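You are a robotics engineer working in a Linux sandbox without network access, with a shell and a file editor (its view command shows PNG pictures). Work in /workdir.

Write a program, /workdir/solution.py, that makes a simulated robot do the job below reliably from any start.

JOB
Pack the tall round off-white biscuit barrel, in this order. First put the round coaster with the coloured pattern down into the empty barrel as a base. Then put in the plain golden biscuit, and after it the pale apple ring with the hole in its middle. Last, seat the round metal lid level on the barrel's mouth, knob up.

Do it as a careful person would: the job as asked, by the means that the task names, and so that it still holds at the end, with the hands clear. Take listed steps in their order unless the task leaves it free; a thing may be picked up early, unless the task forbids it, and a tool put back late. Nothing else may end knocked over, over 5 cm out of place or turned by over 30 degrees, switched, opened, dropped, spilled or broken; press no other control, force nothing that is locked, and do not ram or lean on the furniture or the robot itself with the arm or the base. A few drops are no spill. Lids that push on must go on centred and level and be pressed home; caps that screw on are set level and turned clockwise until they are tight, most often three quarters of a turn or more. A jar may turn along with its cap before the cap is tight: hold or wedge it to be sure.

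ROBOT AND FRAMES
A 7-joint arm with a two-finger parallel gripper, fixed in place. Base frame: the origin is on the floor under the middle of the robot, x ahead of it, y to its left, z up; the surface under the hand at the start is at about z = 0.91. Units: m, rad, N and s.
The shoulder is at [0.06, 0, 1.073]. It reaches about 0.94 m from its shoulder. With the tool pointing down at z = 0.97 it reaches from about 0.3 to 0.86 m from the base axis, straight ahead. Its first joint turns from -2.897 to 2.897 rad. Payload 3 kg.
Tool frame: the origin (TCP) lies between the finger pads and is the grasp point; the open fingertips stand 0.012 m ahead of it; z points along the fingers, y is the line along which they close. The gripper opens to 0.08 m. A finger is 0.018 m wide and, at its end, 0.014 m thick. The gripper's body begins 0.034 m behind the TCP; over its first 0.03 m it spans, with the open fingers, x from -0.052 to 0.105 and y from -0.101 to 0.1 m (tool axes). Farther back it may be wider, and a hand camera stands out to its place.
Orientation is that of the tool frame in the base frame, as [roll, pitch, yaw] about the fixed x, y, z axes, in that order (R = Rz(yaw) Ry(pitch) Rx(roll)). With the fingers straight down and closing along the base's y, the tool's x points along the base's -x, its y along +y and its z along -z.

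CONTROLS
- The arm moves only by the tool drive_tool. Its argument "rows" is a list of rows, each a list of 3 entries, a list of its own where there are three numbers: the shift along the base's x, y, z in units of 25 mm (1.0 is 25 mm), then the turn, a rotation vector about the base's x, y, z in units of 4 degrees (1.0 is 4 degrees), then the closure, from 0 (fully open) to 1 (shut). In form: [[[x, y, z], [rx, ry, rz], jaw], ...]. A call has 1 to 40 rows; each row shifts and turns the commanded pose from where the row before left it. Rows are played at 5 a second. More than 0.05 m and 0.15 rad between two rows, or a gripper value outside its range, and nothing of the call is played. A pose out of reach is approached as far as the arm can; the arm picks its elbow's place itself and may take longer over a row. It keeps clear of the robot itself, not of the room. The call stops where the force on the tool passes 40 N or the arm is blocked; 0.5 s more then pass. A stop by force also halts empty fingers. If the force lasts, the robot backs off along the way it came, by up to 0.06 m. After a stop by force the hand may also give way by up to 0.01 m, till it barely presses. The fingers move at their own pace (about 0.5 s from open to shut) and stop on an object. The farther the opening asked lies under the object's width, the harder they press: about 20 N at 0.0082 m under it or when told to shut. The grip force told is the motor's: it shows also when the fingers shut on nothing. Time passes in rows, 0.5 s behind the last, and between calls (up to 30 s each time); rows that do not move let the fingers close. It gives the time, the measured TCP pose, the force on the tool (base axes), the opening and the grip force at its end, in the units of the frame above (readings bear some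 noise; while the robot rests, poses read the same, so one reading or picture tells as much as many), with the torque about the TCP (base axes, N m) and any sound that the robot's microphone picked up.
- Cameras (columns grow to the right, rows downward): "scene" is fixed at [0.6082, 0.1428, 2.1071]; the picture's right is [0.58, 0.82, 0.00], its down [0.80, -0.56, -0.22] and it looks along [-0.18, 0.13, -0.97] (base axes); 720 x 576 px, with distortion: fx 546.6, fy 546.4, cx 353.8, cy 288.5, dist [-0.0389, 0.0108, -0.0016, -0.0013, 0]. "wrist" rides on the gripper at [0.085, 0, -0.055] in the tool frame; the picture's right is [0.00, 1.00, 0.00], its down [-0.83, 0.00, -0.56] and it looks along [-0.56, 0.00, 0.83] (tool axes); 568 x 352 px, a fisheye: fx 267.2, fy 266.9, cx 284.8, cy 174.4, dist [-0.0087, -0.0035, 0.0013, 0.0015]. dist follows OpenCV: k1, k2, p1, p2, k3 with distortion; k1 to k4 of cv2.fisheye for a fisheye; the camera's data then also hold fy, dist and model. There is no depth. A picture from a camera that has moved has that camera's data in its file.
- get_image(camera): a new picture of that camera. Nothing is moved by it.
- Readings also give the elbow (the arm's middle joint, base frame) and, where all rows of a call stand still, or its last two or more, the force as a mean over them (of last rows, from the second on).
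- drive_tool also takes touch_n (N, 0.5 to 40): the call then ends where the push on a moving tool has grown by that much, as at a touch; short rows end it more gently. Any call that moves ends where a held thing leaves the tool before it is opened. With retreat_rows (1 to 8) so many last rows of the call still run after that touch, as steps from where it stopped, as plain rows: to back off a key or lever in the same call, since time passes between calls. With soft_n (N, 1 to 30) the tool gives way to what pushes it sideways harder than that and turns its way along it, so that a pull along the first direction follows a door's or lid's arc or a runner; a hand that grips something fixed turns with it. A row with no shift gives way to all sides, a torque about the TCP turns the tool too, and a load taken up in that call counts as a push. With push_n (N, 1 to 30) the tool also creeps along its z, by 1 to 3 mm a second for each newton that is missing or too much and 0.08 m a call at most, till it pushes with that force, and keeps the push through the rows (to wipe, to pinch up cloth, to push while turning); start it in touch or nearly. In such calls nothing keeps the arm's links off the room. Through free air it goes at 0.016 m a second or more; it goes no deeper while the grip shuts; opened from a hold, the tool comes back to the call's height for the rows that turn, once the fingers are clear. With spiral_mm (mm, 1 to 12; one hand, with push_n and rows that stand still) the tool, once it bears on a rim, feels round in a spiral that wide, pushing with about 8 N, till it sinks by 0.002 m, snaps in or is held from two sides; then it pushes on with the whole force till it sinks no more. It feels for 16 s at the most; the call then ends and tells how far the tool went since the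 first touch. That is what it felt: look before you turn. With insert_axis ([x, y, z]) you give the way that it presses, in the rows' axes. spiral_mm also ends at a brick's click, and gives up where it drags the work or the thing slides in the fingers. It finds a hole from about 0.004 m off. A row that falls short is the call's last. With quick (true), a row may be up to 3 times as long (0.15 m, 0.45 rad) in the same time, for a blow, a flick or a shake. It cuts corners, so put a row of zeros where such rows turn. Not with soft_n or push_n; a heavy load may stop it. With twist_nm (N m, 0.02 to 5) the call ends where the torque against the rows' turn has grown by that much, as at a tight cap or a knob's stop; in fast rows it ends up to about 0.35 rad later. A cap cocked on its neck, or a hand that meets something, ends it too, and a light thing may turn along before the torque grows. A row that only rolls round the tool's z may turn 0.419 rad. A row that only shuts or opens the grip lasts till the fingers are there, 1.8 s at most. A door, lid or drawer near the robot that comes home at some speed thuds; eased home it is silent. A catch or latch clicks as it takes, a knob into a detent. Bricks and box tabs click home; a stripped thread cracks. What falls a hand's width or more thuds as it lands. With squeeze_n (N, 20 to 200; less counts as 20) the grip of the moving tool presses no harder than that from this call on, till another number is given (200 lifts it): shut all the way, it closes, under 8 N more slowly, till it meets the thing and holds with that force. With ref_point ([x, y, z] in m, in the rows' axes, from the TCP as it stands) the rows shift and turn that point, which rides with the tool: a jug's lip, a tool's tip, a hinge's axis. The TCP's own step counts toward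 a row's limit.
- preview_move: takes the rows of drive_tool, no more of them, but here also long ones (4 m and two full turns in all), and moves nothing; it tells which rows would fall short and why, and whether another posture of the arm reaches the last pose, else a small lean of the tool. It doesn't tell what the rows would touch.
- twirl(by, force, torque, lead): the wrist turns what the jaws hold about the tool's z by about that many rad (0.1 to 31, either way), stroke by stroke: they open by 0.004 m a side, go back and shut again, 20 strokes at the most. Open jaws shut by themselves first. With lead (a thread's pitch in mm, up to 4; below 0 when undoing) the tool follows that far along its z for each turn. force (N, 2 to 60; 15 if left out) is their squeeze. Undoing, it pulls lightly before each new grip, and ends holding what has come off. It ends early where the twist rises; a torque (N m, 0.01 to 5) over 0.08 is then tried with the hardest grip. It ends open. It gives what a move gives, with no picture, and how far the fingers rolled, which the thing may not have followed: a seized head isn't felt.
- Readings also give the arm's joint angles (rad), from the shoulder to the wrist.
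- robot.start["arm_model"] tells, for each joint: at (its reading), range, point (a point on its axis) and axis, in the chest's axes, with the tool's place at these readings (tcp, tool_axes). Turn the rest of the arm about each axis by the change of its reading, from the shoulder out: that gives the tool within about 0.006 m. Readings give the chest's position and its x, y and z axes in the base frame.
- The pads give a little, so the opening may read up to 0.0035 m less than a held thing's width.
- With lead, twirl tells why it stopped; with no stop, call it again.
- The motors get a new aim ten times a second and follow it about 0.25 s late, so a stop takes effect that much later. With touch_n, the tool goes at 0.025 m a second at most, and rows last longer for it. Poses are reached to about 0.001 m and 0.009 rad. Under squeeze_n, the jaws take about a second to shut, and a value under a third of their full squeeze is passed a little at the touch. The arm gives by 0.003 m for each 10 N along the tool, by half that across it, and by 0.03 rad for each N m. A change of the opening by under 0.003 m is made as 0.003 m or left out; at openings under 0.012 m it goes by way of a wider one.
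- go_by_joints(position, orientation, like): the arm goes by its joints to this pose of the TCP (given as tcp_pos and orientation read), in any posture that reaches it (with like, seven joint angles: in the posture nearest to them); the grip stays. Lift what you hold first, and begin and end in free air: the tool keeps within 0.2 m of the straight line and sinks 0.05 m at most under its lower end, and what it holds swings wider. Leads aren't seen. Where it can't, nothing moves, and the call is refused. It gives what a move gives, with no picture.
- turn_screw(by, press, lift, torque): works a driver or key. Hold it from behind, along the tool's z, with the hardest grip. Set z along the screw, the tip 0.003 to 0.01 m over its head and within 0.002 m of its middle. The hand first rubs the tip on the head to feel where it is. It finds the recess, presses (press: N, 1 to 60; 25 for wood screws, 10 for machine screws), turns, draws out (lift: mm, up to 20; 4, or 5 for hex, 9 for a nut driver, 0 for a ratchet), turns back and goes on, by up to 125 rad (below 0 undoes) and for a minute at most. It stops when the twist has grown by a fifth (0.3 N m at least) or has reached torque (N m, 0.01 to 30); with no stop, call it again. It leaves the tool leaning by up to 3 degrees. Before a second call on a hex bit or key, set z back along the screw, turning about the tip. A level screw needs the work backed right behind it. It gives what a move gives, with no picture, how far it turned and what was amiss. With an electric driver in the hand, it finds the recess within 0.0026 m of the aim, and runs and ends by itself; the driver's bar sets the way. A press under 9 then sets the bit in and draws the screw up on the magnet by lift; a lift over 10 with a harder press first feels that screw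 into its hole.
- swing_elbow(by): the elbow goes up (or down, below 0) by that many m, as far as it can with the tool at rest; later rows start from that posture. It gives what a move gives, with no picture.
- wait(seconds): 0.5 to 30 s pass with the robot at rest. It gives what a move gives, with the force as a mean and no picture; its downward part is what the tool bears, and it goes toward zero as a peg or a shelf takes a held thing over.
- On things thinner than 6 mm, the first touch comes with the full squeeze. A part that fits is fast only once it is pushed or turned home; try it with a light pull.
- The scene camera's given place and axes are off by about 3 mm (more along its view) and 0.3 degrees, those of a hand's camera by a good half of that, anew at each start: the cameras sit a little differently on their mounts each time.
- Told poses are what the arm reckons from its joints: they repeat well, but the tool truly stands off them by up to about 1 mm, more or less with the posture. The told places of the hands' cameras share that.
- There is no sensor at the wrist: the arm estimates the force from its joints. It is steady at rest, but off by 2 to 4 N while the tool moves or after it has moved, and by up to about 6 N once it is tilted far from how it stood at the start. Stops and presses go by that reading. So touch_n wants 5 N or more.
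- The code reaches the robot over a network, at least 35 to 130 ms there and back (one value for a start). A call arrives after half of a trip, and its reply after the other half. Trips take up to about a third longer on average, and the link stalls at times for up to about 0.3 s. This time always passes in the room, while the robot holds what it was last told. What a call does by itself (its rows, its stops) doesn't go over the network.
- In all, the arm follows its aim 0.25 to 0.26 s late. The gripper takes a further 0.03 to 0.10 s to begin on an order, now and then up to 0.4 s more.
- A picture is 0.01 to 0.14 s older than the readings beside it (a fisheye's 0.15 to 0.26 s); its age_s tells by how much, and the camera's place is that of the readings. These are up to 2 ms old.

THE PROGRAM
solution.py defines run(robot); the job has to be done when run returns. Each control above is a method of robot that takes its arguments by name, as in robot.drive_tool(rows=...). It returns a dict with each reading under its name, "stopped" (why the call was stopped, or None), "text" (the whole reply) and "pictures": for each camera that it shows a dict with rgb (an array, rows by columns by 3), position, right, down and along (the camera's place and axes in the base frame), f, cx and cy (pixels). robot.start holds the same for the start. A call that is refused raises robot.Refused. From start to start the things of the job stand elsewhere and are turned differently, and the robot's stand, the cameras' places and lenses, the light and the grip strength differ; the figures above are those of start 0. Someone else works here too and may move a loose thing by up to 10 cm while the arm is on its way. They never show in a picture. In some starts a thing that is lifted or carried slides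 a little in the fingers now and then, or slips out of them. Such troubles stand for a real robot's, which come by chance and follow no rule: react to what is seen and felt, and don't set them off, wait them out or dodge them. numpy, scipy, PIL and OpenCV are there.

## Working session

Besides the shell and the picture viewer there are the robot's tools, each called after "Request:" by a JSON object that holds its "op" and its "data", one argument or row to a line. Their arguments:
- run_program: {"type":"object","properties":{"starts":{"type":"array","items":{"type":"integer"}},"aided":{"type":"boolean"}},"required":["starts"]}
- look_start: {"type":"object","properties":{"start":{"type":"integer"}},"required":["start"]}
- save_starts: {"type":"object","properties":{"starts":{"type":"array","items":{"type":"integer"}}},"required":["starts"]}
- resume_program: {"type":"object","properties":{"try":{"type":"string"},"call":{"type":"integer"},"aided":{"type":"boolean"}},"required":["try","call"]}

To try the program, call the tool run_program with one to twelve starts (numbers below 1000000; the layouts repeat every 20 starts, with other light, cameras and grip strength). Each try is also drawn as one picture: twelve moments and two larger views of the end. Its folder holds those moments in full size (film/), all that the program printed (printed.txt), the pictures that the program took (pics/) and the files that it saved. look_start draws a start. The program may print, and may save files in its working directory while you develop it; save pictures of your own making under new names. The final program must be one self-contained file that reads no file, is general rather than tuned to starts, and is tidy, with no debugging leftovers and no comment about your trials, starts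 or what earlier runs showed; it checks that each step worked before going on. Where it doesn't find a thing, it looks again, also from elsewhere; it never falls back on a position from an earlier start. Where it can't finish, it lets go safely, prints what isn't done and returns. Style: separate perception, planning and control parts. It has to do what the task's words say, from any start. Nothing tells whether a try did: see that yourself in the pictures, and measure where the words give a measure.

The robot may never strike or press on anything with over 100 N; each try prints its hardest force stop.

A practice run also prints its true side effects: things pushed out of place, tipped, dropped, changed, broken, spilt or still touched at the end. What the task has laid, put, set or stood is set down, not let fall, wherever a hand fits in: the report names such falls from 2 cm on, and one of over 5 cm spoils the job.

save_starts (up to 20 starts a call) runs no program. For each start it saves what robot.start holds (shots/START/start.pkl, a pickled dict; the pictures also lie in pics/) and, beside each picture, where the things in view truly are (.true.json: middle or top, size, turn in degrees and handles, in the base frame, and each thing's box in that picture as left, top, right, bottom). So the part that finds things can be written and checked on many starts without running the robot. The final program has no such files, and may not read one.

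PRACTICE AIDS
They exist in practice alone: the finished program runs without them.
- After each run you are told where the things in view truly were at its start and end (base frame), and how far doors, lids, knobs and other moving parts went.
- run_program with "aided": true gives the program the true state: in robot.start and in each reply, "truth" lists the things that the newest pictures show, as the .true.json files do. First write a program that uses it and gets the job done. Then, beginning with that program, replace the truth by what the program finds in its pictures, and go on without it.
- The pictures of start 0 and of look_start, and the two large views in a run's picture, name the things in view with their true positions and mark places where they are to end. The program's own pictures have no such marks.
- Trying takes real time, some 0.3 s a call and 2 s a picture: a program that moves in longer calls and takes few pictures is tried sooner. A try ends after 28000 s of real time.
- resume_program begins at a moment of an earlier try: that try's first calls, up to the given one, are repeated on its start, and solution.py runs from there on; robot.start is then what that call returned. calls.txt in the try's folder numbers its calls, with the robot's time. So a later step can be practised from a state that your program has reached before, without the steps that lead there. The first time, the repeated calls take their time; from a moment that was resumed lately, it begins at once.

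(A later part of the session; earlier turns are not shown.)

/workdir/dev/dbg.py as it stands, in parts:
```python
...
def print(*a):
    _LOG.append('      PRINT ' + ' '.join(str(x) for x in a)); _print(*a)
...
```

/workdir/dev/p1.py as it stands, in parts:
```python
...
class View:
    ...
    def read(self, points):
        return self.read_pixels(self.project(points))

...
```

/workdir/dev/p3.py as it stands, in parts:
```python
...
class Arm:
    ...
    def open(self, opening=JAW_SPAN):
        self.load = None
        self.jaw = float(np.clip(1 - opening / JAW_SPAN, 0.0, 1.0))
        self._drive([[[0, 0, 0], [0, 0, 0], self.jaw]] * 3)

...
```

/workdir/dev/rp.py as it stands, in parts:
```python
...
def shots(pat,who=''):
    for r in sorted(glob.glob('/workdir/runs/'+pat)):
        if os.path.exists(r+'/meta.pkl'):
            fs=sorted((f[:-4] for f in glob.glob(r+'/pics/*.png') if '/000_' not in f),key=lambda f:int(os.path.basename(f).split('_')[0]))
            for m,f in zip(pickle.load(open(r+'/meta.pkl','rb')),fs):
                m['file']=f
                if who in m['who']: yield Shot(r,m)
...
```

```bash
cd /workdir && cat dev/p4.py && cat dev/dbg.py && cat dev/rp.py && cat dev/lg.sh
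```

```text
# =============================================================================
# The job
# =============================================================================

ATTEMPTS = 6
GENTLE, FIRM = 20, 200      # the jaws' squeeze
PRESS_OPENING, PINCH_OPENING = 0.016, 0.04


class Missing(Setback):
    """A thing is nowhere to be seen on the counter."""


class Job:
    def __init__(self, robot):
        self.arm = Arm(robot)
        self.room = None
        self.floor = None
        self.lifted = set()
        self.released = set()

    # ---- getting about -------------------------------------------------------

    def travel(self, goal):
        """Go over everything on the counter to the goal, or to above it."""
        arm, room = self.arm, self.room
        level = max(goal.point[2], TRAVEL_Z)
        if arm.load:
            hanging = arm.load.points @ goal.axes[2]
            level = max(level, RIM_Z + 0.018 - hanging.min())
        if arm.pose.point[2] < CLEAR_Z - 0.005:
            arm.move(arm.pose.raised(CLEAR_Z))
        if arm.pose.point[2] < level - 0.005:
            arm.move(room.ducked(arm.pose.raised(level)))
        arm.move(room.ducked(goal.raised(level)))

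    def descend(self, goal):
        """Come down on the goal from above, stopping at any touch."""
        self.travel(goal)
        if not self.arm.load:
            self.arm.move(goal.raised(max(CLEAR_Z, goal.point[2])))
        self.arm.move(goal, SLOW, touch_n=8)

    # ---- keeping track of things ---------------------------------------------

    def take_stock(self):
        """Find the counter's edge and, roughly, whatever shows of the things."""
        view = View(self.arm.robot.start["pictures"]["scene"])
        edge = find_edge(view) or find_edge(self.arm.look("scene")) or find_edge(self.arm.look())
        if edge is None:
            pose = self.arm.pose
            self.arm.move(replace(pose, point=turn(0.4 * UP) @ pose.point, heading=pose.heading + 0.4))
            raise Setback("the counter's edge is not in sight")
        self.room = Room(edge)
        for shape in THINGS:
            foot = find_thing(view, shape, edge)
            if foot is not None:
                self.room.places[shape] = foot

    def overlook(self, shape, place, slant):
        """Look down on the place; note the thing and its surroundings if it is there."""
        room = self.room
        self.travel(plan_look(room, place, slant))
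        view = self.arm.look()
        foot = find_thing(view, shape, room.edge, place)
        if foot is None:
            return None
        room.places[shape] = foot
        for other, last in room.places.items():
            if other is not shape and confirm_thing(view, other, last, 0.015) is None:
                moved = find_thing(view, other, room.edge, last)
                room.places[other] = last if moved is None else moved
        room.clutter = find_clutter(view, room.edge, foot, room.places)
        return view

    def hints(self, shape):
        """Places at which the thing may be: where it was, then wherever it shows."""
        if shape in self.room.places:
            yield self.room.places.pop(shape)
        for pose in plan_survey(self.room):
            self.travel(pose)
            for camera in ("wrist", "scene"):
                foot = find_thing(self.arm.look(camera), shape, self.room.edge)
                if foot is not None:
                    yield foot

    def locate(self, shape, slants=(0.0, 1.0, -1.0)):
        for place in self.hints(shape):
            for slant in slants:
                view = self.overlook(shape, place, slant)
                if view:
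                    return view
        raise Missing(f"the {shape.name} is not to be seen on the counter")

    def recheck(self, shape, tolerance):
        """Make sure, from where the hand is, that the thing is still at its noted place."""
        expected = self.room.places[shape]
        view = self.arm.look()
        foot = confirm_thing(view, shape, expected)
        if foot is None or gap(foot, expected) > tolerance:
            raise Setback(f"the {shape.name} is no longer where it was")
        self.room.places[shape] = foot
        return view

    def centre_over_barrel(self, plan):
        """Go to the pose that `plan` gives for the barrel's place, until that place holds."""
        places = self.room.places
        for _ in range(5):
            if BARREL not in places:
                self.locate(BARREL)
            self.travel(plan())
            view, expected = self.arm.look(), places.pop(BARREL)
            foot = confirm_thing(view, BARREL, expected, 0.012)
            if foot is None:
                foot = find_thing(view, BARREL, self.room.edge, expected)
            if foot is not None:
                places[BARREL] = foot
                if gap(foot, expected) < 0.004:
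                    return view
        raise Setback("the barrel's place is unclear")

    # ---- taking and leaving --------------------------------------------------

    def touch_down(self, shape, pose, height, opening):
        """Set the fingertips down at the pose, which goes with the thing's place."""
        arm = self.arm
        self.travel(pose)
        if abs(arm.width - opening) > 0.003:
            arm.open(opening)
        hover = (height + 0.018) * UP
        self.descend(pose.shifted(hover))
        planned = self.room.places[shape]
        self.recheck(shape, 0.01)
        pose = pose.shifted(self.room.places[shape] - planned)
        arm.move(pose.shifted(hover - 0.01 * UP), SLOW)
        touched = arm.feel(pose.shifted(-0.008 * UP), 5)
        if not touched or abs(arm.pose.point[2] - pose.point[2]) > 0.0045:
            raise Setback(f"the fingers did not come to rest as expected at the {shape.name}")

    def take_from_above(self, shape, pose, height, width, squeeze):
        arm = self.arm
        self.touch_down(shape, pose, height, JAW_SPAN)
        arm.move(arm.pose.shifted(0.0015 * UP))
        self.recheck(shape, 0.004)
        try:
            arm.grip(shape, self.room.places[shape], width, squeeze)
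        except Setback:
            arm.open()
            raise

    def lift(self):
        arm = self.arm
        self.lifted.add(arm.load.shape)
        arm.move(arm.pose.shifted(0.03 * UP), SLOW)

    def put_back(self):
        """Set the held thing down where it was taken from."""
        arm = self.arm
        pose = arm.load.taken_at
        self.travel(pose.shifted(0.1 * UP))
        arm.feel(pose.shifted(-0.002 * UP), 7, SLOW)
        self.let_go()

    def let_go(self):
        """Open, draw the fingers back along themselves and stand the hand up."""
        arm = self.arm
        sideways = np.linalg.norm(arm.pose.lean) > 1.0
        arm.open(PINCH_OPENING if sideways else JAW_SPAN)
        if sideways:
            arm.move(arm.pose.shifted(-0.05 * unit(arm.pose.lean)), SLOW)
            arm.move(arm.pose.raised(TRAVEL_Z))
            arm.move(replace(arm.pose, lean=np.zeros(3)))

    # ---- the coaster ---------------------------------------------------------

    def perch_coaster(self):
        """Draw the coaster to the counter's edge until it overhangs."""
        arm, room = self.arm, self.room
        for _ in range(4):
            view = self.locate(COASTER, (1.3, 0.0, -1.0))
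            coaster = room.places[COASTER]
            if room.edge.depth(view.position) > 0.01:
                room.edge = fit_edge(view, room.edge, room.edge.side(coaster), 0.2) or room.edge
            if room.edge.depth(coaster) < PERCH_DEPTH + 0.003:
                return
            pose, way = plan_drag(room, PRESS_OPENING)
            self.touch_down(COASTER, pose, 0.0, PRESS_OPENING)
            self.recheck(COASTER, 0.004)
            way += (PERCH_DEPTH - room.edge.depth(room.places[COASTER] + way)) * room.edge.inward
            arm.move(arm.pose.shifted(way), SLOW, push_n=6)
            room.places[COASTER] = room.places[COASTER] + way
            arm.move(arm.pose.shifted(0.02 * UP), SLOW)
        raise Setback("the coaster does not follow the fingers to the edge")

    def fetch_coaster(self):
        arm, room = self.arm, self.room
        self.perch_coaster()
        coaster = room.places[COASTER]
        pinch = plan_pinch(room, coaster, pinch_slant(room, coaster))
        before = pinch.shifted(-0.05 * unit(pinch.lean))
        self.travel(replace(before, lean=np.zeros(3)))
        arm.open(PINCH_OPENING)
        try:
            arm.move(before.raised(TRAVEL_Z))
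            arm.move(before.shifted(0.06 * UP))
            self.recheck(COASTER, 0.012)
            arm.move(before, SLOW, touch_n=10)
            arm.move(pinch, SLOW, touch_n=8)
            arm.grip(COASTER, coaster, COASTER.high, FIRM)
            self.lift()
            arm.move(arm.pose.raised(RIM_Z + 0.098))
        except Setback:
            if not arm.load:
                self.let_go()
            raise
        over, _ = plan_drop(room, COASTER, 0.0)
        arm.move(over.at(room.edge.point(0.08, room.edge.side(coaster), over.point[2])))

    # ---- the steps -----------------------------------------------------------

    def fetch_flat(self, shape):
        self.locate(shape)
        self.take_from_above(shape, plan_grip(self.room, shape), shape.high, 2 * shape.radius, GENTLE)
        self.lift()

    def drop_in(self, shape):
        arm, room = self.arm, self.room
        lean = lean_of(arm.load.taken_at)
        self.centre_over_barrel(lambda: plan_drop(room, shape, lean)[0])
        over, inside = plan_drop(room, shape, lean)
        arm.move(over, SLOW)
        arm.feel(inside, 6, SLOW)
        if arm.pose.point[2] > inside.point[2] + 0.008:
            raise Setback(f"the {shape.name} met something at the barrel's mouth")
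        self.recheck(BARREL, 0.01)
        arm.open(arm.width + (0.025 if shape is COASTER else 0.008))
        self.released.add(shape)
        room.places.pop(shape, None)
        arm.move(inside.raised(CLEAR_Z), SLOW)

    def read_floor(self):
        view = self.centre_over_barrel(lambda: plan_view_inside(self.room))
        return barrel_floor(view, self.room.places[BARREL])

    def has_arrived(self, shape):
        """Whether the barrel's floor shows something new of about the thing's size."""
        floor = self.read_floor()
        if changed_area(self.floor, floor) < 0.3 * np.pi * shape.radius ** 2:
            return False
        self.floor = floor
        self.room.places.pop(shape, None)
        return True

    def pack(self, shape):
        if not self.arm.load:
            if self.floor is None:
                self.floor = self.read_floor()
            if shape in self.lifted and self.has_arrived(shape):
                return
            try:
                self.fetch_coaster() if shape is COASTER else self.fetch_flat(shape)
            except Missing:
                if shape not in self.released:
                    raise
                print(f"The {shape.name} was let go inside the barrel and is nowhere else.")
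                self.floor = None
                return
        self.drop_in(shape)
        if not self.has_arrived(shape):
            raise Setback(f"the {shape.name} does not show inside the barrel")

    # ---- the lid -------------------------------------------------------------

    def gauge_lid(self, gauge, guess=None):
        lid = gauge.measure(self.arm.look(), self.arm.pose, guess)
        if lid is None:
            raise Setback("the lid is not where it should be")
        return lid

    def seat_lid(self, gauge):
        """Lower the lid into the mouth. Where it rides on the rim, it tilts the way to go."""
        arm, aim = self.arm, self.room.places[BARREL]
        for _ in range(5):
            seat = plan_seat(arm.pose, self.gauge_lid(gauge), aim)
            arm.move(seat.shifted(0.016 * UP), SLOW)
            arm.feel(seat.shifted(-0.008 * UP), 6)
            arm.feel(arm.pose.shifted(-0.01 * UP), 12)
            lid = self.gauge_lid(gauge)
            if is_seated(lid):
                return
            arm.move(arm.pose.shifted(0.014 * UP), SLOW)
            aim = aim + 0.0016 * unit(at_height(lid[1], 0.0))
        raise Setback("the lid does not sink into the barrel's mouth")

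    def close_barrel(self):
        arm, room = self.arm, self.room
        if arm.load:
            self.put_back()
        if LID not in room.places:
            self.locate(LID)
        _, over = plan_lid(room)
        self.centre_over_barrel(lambda: over.at(at_height(room.places[BARREL], over.point[2])))
        barrel = room.places[BARREL]
        self.locate(LID)
        knob, _ = plan_lid(room, [lean_of(over)])
        self.take_from_above(LID, knob, KNOB.high - KNOB.low, 2 * KNOB.radius, FIRM)
        view = self.recheck(LID, 0.008)
        gauge = LidGauge(view, arm.pose, room.places[LID] + LID.high * UP)
        self.lift()
        self.travel(over.at(at_height(barrel, over.point[2])))
        self.seat_lid(gauge)
        arm.open()
        arm.move(arm.pose.shifted(-0.035 * arm.pose.axes[:, 2]), SLOW)
        if not is_seated(self.gauge_lid(gauge, (at_height(barrel, SEATED_TOP_Z), UP))):
            raise Setback("the lid does not lie level on the barrel")

    def stand_clear(self):
        if self.arm.load:
            self.put_back()
        edge = self.room.edge
        self.travel(self.arm.pose.raised(TRAVEL_Z + 0.04))
        self.travel(within_reach(self.arm.pose.at(edge.point(-0.06, edge.side(self.arm.pose.point), TRAVEL_Z + 0.06))))


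def persevere(step, *arguments):
    """Try the step until it works; tell whether it did."""
    for _ in range(ATTEMPTS):
        try:
            step(*arguments)
            return True
        except Setback as setback:
            print(f"Setback: {setback}.")
    return False


def run(robot):
    job = Job(robot)
    steps = [("find the counter", job.take_stock),
             ("put the coaster into the barrel", job.pack, COASTER),
             ("put in the biscuit", job.pack, BISCUIT),
             ("put in the apple ring", job.pack, RING),
             ("seat the lid", job.close_barrel)]
    while steps and persevere(*steps[0][1:]):
        steps.pop(0)
    if job.room:
        persevere(job.stand_clear)
    if steps:
        print("Not done: " + "; ".join(step[0] for step in steps) + ".")
    else:
        print("The barrel is packed and closed.")


# ---- development only ----
import pickle, inspect
np.set_printoptions(precision=4, suppress=True, linewidth=200)
_LOG = []; _META = []
def note(*a):
    _LOG.append('      NOTE ' + ' '.join(str(x) for x in a))
def _who():
    return '>'.join(f.function for f in inspect.stack(0)[2:9][::-1] if f.function not in ('run', '_run', 'persevere', '_drive', 'call', '<module>', 'main'))
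class Spy:
    def __init__(s, r):
        s.r = r; s.start = r.start; s.Refused = r.Refused; s.n = 0; s.last = r.start
    def __getattr__(s, name):
        def call(**kw):
            s.n += 1
            rep = getattr(s.r, name)(**kw)
            if name == 'get_image':
                T = {t['name']: t for t in rep.get('truth', [])}
                _META.append(dict(n=s.n, cam=kw['camera'], who=_who(), pos=s.last['tcp_pos'], ori=s.last['orientation'], width=s.last['width'], truth=T))
                _LOG.append(f"{s.n:3d} PIC {kw['camera']} {_who()} " + ' '.join(f"{k.split()[-1]}{t['centre']}" + (f"tilt{t['tilt']}" if t.get('tilt') else '') for k, t in T.items() if k in ('coaster', 'biscuit', 'apple ring', 'biscuit barrel', 'biscuit barrel lid')))
            else:
                s.last = rep
                heard = [l for l in rep['text'].split('\n') if l.startswith('heard')]
                opts = {k: v for k, v in kw.items() if k != 'rows'}
                _LOG.append(f"{s.n:3d} [{rep['time_s']:.0f}] {_who()} {opts or ''} p={rep['tcp_pos']} F={rep['force']} w={rep['width']} {(rep['stopped'] or '')[:90]} {heard or ''}")
            return rep
        return call
_run = run
_print = print
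def print(*a):
    _LOG.append('      PRINT ' + ' '.join(str(x) for x in a)); _print(*a)
def _wrap(fn):
    def g(*a, **k):
        r = fn(*a, **k)
        if fn.__name__ in ('find_thing', 'confirm_thing'): note(fn.__name__, a[1].name, r)
        elif fn.__name__ == 'measure': note('gauge', None if r is None else r.ravel())
        else: note(fn.__name__, r)
        return r
    return g
for _f in ('find_thing', 'confirm_thing', 'fit_edge', 'plan_grip', 'plan_drag', 'plan_lid', 'changed_area'):
    globals()[_f] = _wrap(globals()[_f])
LidGauge.measure = _wrap(LidGauge.measure)
def run(robot):
    try:
        _run(Spy(robot))
    finally:
        open('log.txt', 'w').write('\n'.join(_LOG) + '\n'); pickle.dump(_META, open('meta.pkl', 'wb'))
import sys,time,pickle,glob,os
exec(''.join(open(f'/workdir/dev/p{k}.py').read() for k in range(5)))
from cam import load
np.set_printoptions(precision=3,suppress=True,linewidth=200)
N={BARREL:'biscuit barrel',LID:'biscuit barrel lid',COASTER:'coaster',BISCUIT:'biscuit',RING:'apple ring'}
E=pickle.load(open('/workdir/dev/edges.pkl','rb'))
class Shot:
    def __init__(s,run,m):
        s.run=run; s.m=m; s.who=m['who']; s.n=m['n']; s.truth=m['truth']; s.tag='%s#%d'%(os.path.basename(run),s.n)
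        s.edge=Edge(*E[int(run.split('start')[1].split('_')[0])%20])
        s.pose=Pose.from_axes(m['pos'],Rotation.from_euler('xyz',m['ori']).as_matrix())
    def view(s):
        p=load(s.m['file']); s.rgb=p['rgb']; v=View(p)
        if s.m['cam']=='wrist': v.hide_hand(s.pose,s.m['width'])
        return v
    def foot(s,sh):
        t=s.truth.get(N[sh])
        return None if t is None else at_height(t['centre'],t['foot_top_z'][0])
    def places(s):
        return {sh:s.foot(sh) for sh in THINGS if s.foot(sh) is not None and s.foot(sh)[2]<0.912}
def shots(pat,who=''):
    for r in sorted(glob.glob('/workdir/runs/'+pat)):
        if os.path.exists(r+'/meta.pkl'):
            fs=sorted((f[:-4] for f in glob.glob(r+'/pics/*.png') if '/000_' not in f),key=lambda f:int(os.path.basename(f).split('_')[0]))
            for m,f in zip(pickle.load(open(r+'/meta.pkl','rb')),fs):
                m['file']=f
                if who in m['who']: yield Shot(r,m)
def dots(im,v,P,col):
    for u in np.round(v.project(P)).astype(int).reshape(-1,2):
        if 0<=u[0]<im.shape[1] and 0<=u[1]<im.shape[0]: im[u[1],u[0]]=col
def sheet(ims,cols,sc=1.0,out='/tmp/m.png'):
    h=max(i.shape[0] for i in ims); w=max(i.shape[1] for i in ims)
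    S=np.zeros((h*((len(ims)+cols-1)//cols),w*cols,3),np.uint8)
    for k,i in enumerate(ims): S[k//cols*h:k//cols*h+i.shape[0],k%cols*w:k%cols*w+i.shape[1]]=i
    cv2.imwrite(out,cv2.resize(S,None,fx=sc,fy=sc,interpolation=cv2.INTER_AREA if sc<1 else cv2.INTER_LINEAR)[...,::-1])
def label(im,t): cv2.putText(im,t,(3,12),0,0.45,(0,255,255),1); return im
#!/bin/bash
# compact log of calls FROM..TO: lg.sh run from to [all]
python3 - "$@" <<'P'
import sys,re
run=sys.argv[1]; a=int(sys.argv[2]); b=int(sys.argv[3]); full=len(sys.argv)>4
n=0; last={}
for l in open(run+'/log.txt'):
    l=l.rstrip(); m=re.match(r' *(\d+) ',l)
    if m: n=int(m.group(1))
    if ' PIC ' in l:
        ts=re.findall(r'(\w+)(\[[^\]]*\](?:tilt\d+)?)',l); ch=[k+v.replace(' ','') for k,v in ts if last.get(k)!=v]; last.update(ts)
        w=l.split(); l=f"{n} PIC{'' if w[2]=='wrist' else ' scene'} {'>'.join(w[3].split('>')[-3:-1])} "+' '.join(ch)
    elif m:
        if not full and not ('stopped' in l or 'heard' in l or '>grip' in l): continue
        l=re.sub(r'\S*>(\w+>\w+) ',r'\1 ',l,count=1); l=re.sub(r'the force on the tool changed.*?(\[.heard.*|$)',r'TOUCH \1',l)
    elif not full and ' None' in l and ('confirm_thing' in l): continue
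    if a<=n<=b: print(re.sub(r' +',' ',l.replace('array','').replace('np.float64','').replace('NOTE ','').replace('_thing',''))[:190])
P
```

```bash
cd /workdir && cat dev/t8.py dev/t6.py dev/t1.py dev/t2.py dev/t4.py dev/t5.py; ls runs; cat dev/cam.py; nproc
```

```text
exec(open('rp.py').read())
ims=[]
for spec in ('014_start7:176:barrel','014_start7:208:lid','014_start7:270:lid','014_start10:27:coaster','014_start15:2:barrel','014_start15:104:apple ring','014_start15:147:lid','014_start15:159:lid','014_start4:46:coaster'):
    pat,n,name=spec.split(':'); s=[s for s in shots(pat) if s.n==int(n)][0]; sh=[x for x in THINGS if x.name==name][0]
    v=s.view(); f=s.foot(sh); r=fit_thing(v,sh,f); print(spec,(r[0]-f)*1000,np.array(r[1:3]),r[3]*1000)
    im=s.rgb.copy(); P,sp=silhouette(v,sh,r[0],200); dots(im,v,r[0]+P+r[3]*sp,(0,255,0)); ims.append(label(im,spec))
sheet(ims,3)
exec(open('rp.py').read())
ims=[]
for spec in sys.argv[3:]:
  pat,w=spec.split(':'); want=[int(x) for x in w.split(',')]
  for s in shots(pat):
    if s.n not in want: continue
    v=s.view(); im=s.rgb.copy()
    if os.environ.get('G'): im=(255*(im/255.)**float(os.environ['G'])).astype(np.uint8)
    for sh in THINGS:
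        f=s.foot(sh)
        if f is not None and not os.environ.get('NO') and not s.truth[N[sh]].get('tilt',0)>5 and not (0.912<f[2]<0.95 and sh is not LID and gap(f,s.pose.point)<0.2 and 'close' in s.who): dots(im,v,f+silhouette(v,sh,f,48)[0],(0,255,0))
    ims.append(label(im,s.tag))
sheet(ims,int(sys.argv[1]),float(sys.argv[2]))
import sys,pickle,time
exec(open('p0.py').read()+open('p1.py').read())
from cam import start,true
np.set_printoptions(precision=2,suppress=True,linewidth=200)
N={BARREL:'biscuit barrel',LID:'biscuit barrel lid',COASTER:'coaster',BISCUIT:'biscuit',RING:'apple ring'}
E=pickle.load(open('edges.pkl','rb'))
data=[]
for i in range(60):
    s=start(i); T=true(i)
    v=View(s['pictures']['scene']); w=View(s['pictures']['wrist'])
    w.hide_hand(Pose.from_axes(s['tcp_pos'],Rotation.from_euler('xyz',s['orientation']).as_matrix()),s['width'])
    e=find_edge(v); e2=find_edge(w)
    f=lambda e:e and '(%.1f %.3f)'%(np.degrees(e.angle-E[i%20][0]),e.distance-E[i%20][1])
    print(i,f(e),f(e2),end='; ')
    for cam,vv in (('s',v),('w',w)):
      for sh in THINGS:
        tp=np.array(T[N[sh]]['centre'])
        for k,p in enumerate(round_places(vv,sh,e.point(0.17,0.),e,0.2,0.7,6)):
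            q,sup,seen,dr=fit_thing(vv,sh,p)
            data.append((i,cam,sh.name,k,gap(q,tp),sup,seen,dr,*appearance(vv,sh,q,e),q-tp))
pickle.dump(data,open('d1.pkl','wb'))
import pickle,numpy as np
np.set_printoptions(precision=2,suppress=True,linewidth=200)
D=pickle.load(open('d1.pkl','rb'))
for cam in 'sw':
  for n in ('barrel','lid','coaster','biscuit','apple ring'):
    d=[x for x in D if x[1]==cam and x[2]==n]
    tr={}
    for x in d:
        if x[4]<0.015 and x[0] not in tr: tr[x[0]]=x
    t=list(tr.values())
    F=np.array([[x[3],x[4]*1000,x[5],x[6],x[7]*1000,*x[8],x[9],x[10]] for x in t])
    print(cam,n,len(t),'missing',sorted(set(range(60))-set(tr)),'nan',np.isnan(F).any(1).sum())
    print('   rank err sup seen dr L a b var core'); 
    for p in (0,10,50,90,100): print('   ',p,np.nanpercentile(F,p,axis=0))
    fa=sorted([x for x in d if x[4]>0.015 and x[6]>0.5 and x[5]>0.45],key=lambda x:-x[5])
    for x in fa[:3]: print('     false',x[0],np.array([x[3],x[4]*1000,x[5],x[6],x[7]*1000,*x[8],x[9],x[10]]))
import sys,time
exec(''.join(open(f'p{k}.py').read() for k in range(5)))
from cam import start,true
import pickle
np.set_printoptions(precision=3,suppress=True,linewidth=200)
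N={BARREL:'biscuit barrel',LID:'biscuit barrel lid',COASTER:'coaster',BISCUIT:'biscuit',RING:'apple ring'}
E=pickle.load(open('edges.pkl','rb'))
def f(room,p,sh,op=0.08): return 'h%4.0f l%.2f c%.2f'%(np.degrees(p.heading-room.edge.angle),lean_of(p),room.cost(p,op,sh))
for i in range(20):
    T=true(i); room=Room(Edge(*E[i])); t0=time.time()
    for s in THINGS: room.places[s]=at_height(T[N[s]]['centre'],COUNTER_Z)
    p,way=plan_drag(room,0.016); o=[f(room,p,COASTER,0.016),'dt %.2f'%room.edge.side(way)]; del room.places[COASTER]
    for s in (BISCUIT,RING):
        o.append(f(room,plan_grip(room,s),s)); del room.places[s]
    o+=[f(room,p,LID) for p in plan_lid(room)]
    print(i,' | '.join(o),'%.1fs'%(time.time()-t0))
exec(open('rp.py').read())
ims=[]
for s in shots(sys.argv[1],'overlook'):
    v=s.view(); im=s.rgb.copy(); P=s.places()
    sh=min(P,key=lambda k:gap(P[k],s.pose.point))
    c=find_clutter(v,s.edge,P[sh],P)
    dots(im,v,np.c_[c,np.full(len(c),COUNTER_Z+0.03)],(255,0,0))
    if BARREL in P:
        dots(im,v,P[BARREL]+silhouette(v,BARREL,P[BARREL])[0],(0,255,0)); print(s.tag,fit_thing(v,BARREL,P[BARREL],0.015))
    ims.append(label(im,s.tag))
sheet(ims[:12],3)
002_start19
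003_start1
004_start1
005_start1
006_start1
007_start1
008_start1
011_start10
011_start4
012_start1
013_start1
014_start10
014_start15
014_start4
014_start7
import numpy as np, cv2, json, pickle
class Camera:
    def __init__(s,pic):
        s.rgb=pic.get('rgb'); s.pos=np.array(pic['position'],float)
        A=np.array([pic['right'],pic['down'],pic['along']],float)
        u,_,vt=np.linalg.svd(A); s.A=u@vt
        s.f=np.array([pic['f'],pic.get('fy',pic['f'])]); s.c=np.array([pic['cx'],pic['cy']])
        s.d=np.array(pic.get('dist',[0]*5),float); s.fish=pic.get('model')=='fisheye'
    def project(s,P):
        q=(np.asarray(P,float)-s.pos)@s.A.T
        if s.fish:
            r=np.hypot(q[...,0],q[...,1])+1e-12; t=np.arctan2(r,q[...,2]); t2=t*t
            k=s.d; m=q[...,:2]*(t*(1+t2*(k[0]+t2*(k[1]+t2*(k[2]+t2*k[3]))))/r)[...,None]
        else:
            x=q[...,0]/q[...,2]; y=q[...,1]/q[...,2]; r2=x*x+y*y; k1,k2,p1,p2,k3=s.d
            g=1+r2*(k1+r2*(k2+r2*k3))
            m=np.stack([x*g+2*p1*x*y+p2*(r2+2*x*x),y*g+p1*(r2+2*y*y)+2*p2*x*y],-1)
        return m*s.f+s.c
    def ray(s,uv):
        uv=np.asarray(uv,float).reshape(-1,1,2); K=np.array([[s.f[0],0,s.c[0]],[0,s.f[1],s.c[1]],[0,0,1]])
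        m=(cv2.fisheye.undistortPoints(uv,K,s.d) if s.fish else cv2.undistortPoints(uv,K,s.d)).reshape(-1,2)
        d=np.c_[m,np.ones(len(m))]@s.A
        return d/np.linalg.norm(d,axis=1,keepdims=True)
    def hit(s,uv,z):
        d=s.ray(uv); return s.pos+d*((z-s.pos[2])/d[:,2])[:,None]
def load(base):
    p=json.load(open(base+'.json')); p['rgb']=cv2.imread(base+'.png')[...,::-1].copy(); return p
def start(i): return pickle.load(open(f'/workdir/shots/{i}/start.pkl','rb'))
def true(i):
    T={}
    for c in ('scene','wrist'):
        for t in json.load(open(f'/workdir/shots/{i}/pics/000_{c}.true.json'))['things']: T[t['name']]=t
    return T
2
```

View /workdir/start0/pics/000_scene.png

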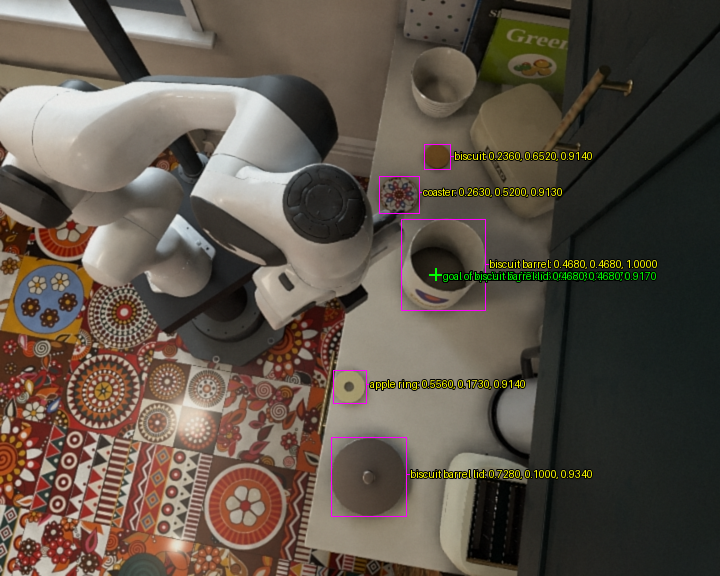

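```bash
cd /workdir/dev && python3 t8.py; cat > t9.py <<'E'
exec(open('rp.py').read())
from collections import Counter
c=Counter()
for s in shots('01[234]*'):
    c[(s.m['cam'],'>'.join(s.who.split('>')[-3:-1]))]+=1
print(c)
E
python3 t9.py
```

```text
014_start7:176:barrel [ 1.625 -2.71   0.   ] [0.358 0.438] 0.04353128778247772
014_start7:208:lid [ 0.527 -1.866  0.   ] [0.507 0.802] -0.7138954586496101
014_start7:270:lid [ 2.782 -1.482  0.   ] [0.489 1.   ] -0.43657095032271204
014_start10:27:coaster [0.253 0.72  0.   ] [0.546 0.896] -0.15306402261330254
014_start15:2:barrel [-0.125  0.431  0.   ] [0.437 0.74 ] 1.042825714164107
014_start15:104:apple ring [-0.906  3.439  0.   ] [0.494 0.844] 1.8758621640317086
014_start15:147:lid [-1.028 -1.595  0.   ] [0.398 0.802] 0.34273897839880707
014_start15:159:lid [0.068 1.215 0.   ] [0.453 0.896] 1.6856849044880797
014_start4:46:coaster [-0.621  0.194  0.   ] [0.901 0.74 ] -1.271246318185606
Counter({('wrist', 'locate>overlook'): 59, ('wrist', 'touch_down>recheck'): 38, ('wrist', 'read_floor>centre_over_barrel'): 20, ('wrist', 'perch_coaster>recheck'): 18, ('wrist', 'take_from_above>recheck'): 14, ('wrist', 'close_barrel>centre_over_barrel'): 14, ('wrist', 'fetch_coaster>recheck'): 11, ('wrist', 'drop_in>centre_over_barrel'): 10, ('wrist', 'drop_in>recheck'): 9, ('wrist', 'locate>hints'): 5, ('wrist', 'seat_lid>gauge_lid'): 5, ('wrist', '_run_code>close_barrel'): 4, ('scene', 'locate>hints'): 4, ('wrist', 'is_inside>centre_over_barrel'): 3, ('wrist', 'close_barrel>recheck'): 2})
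```

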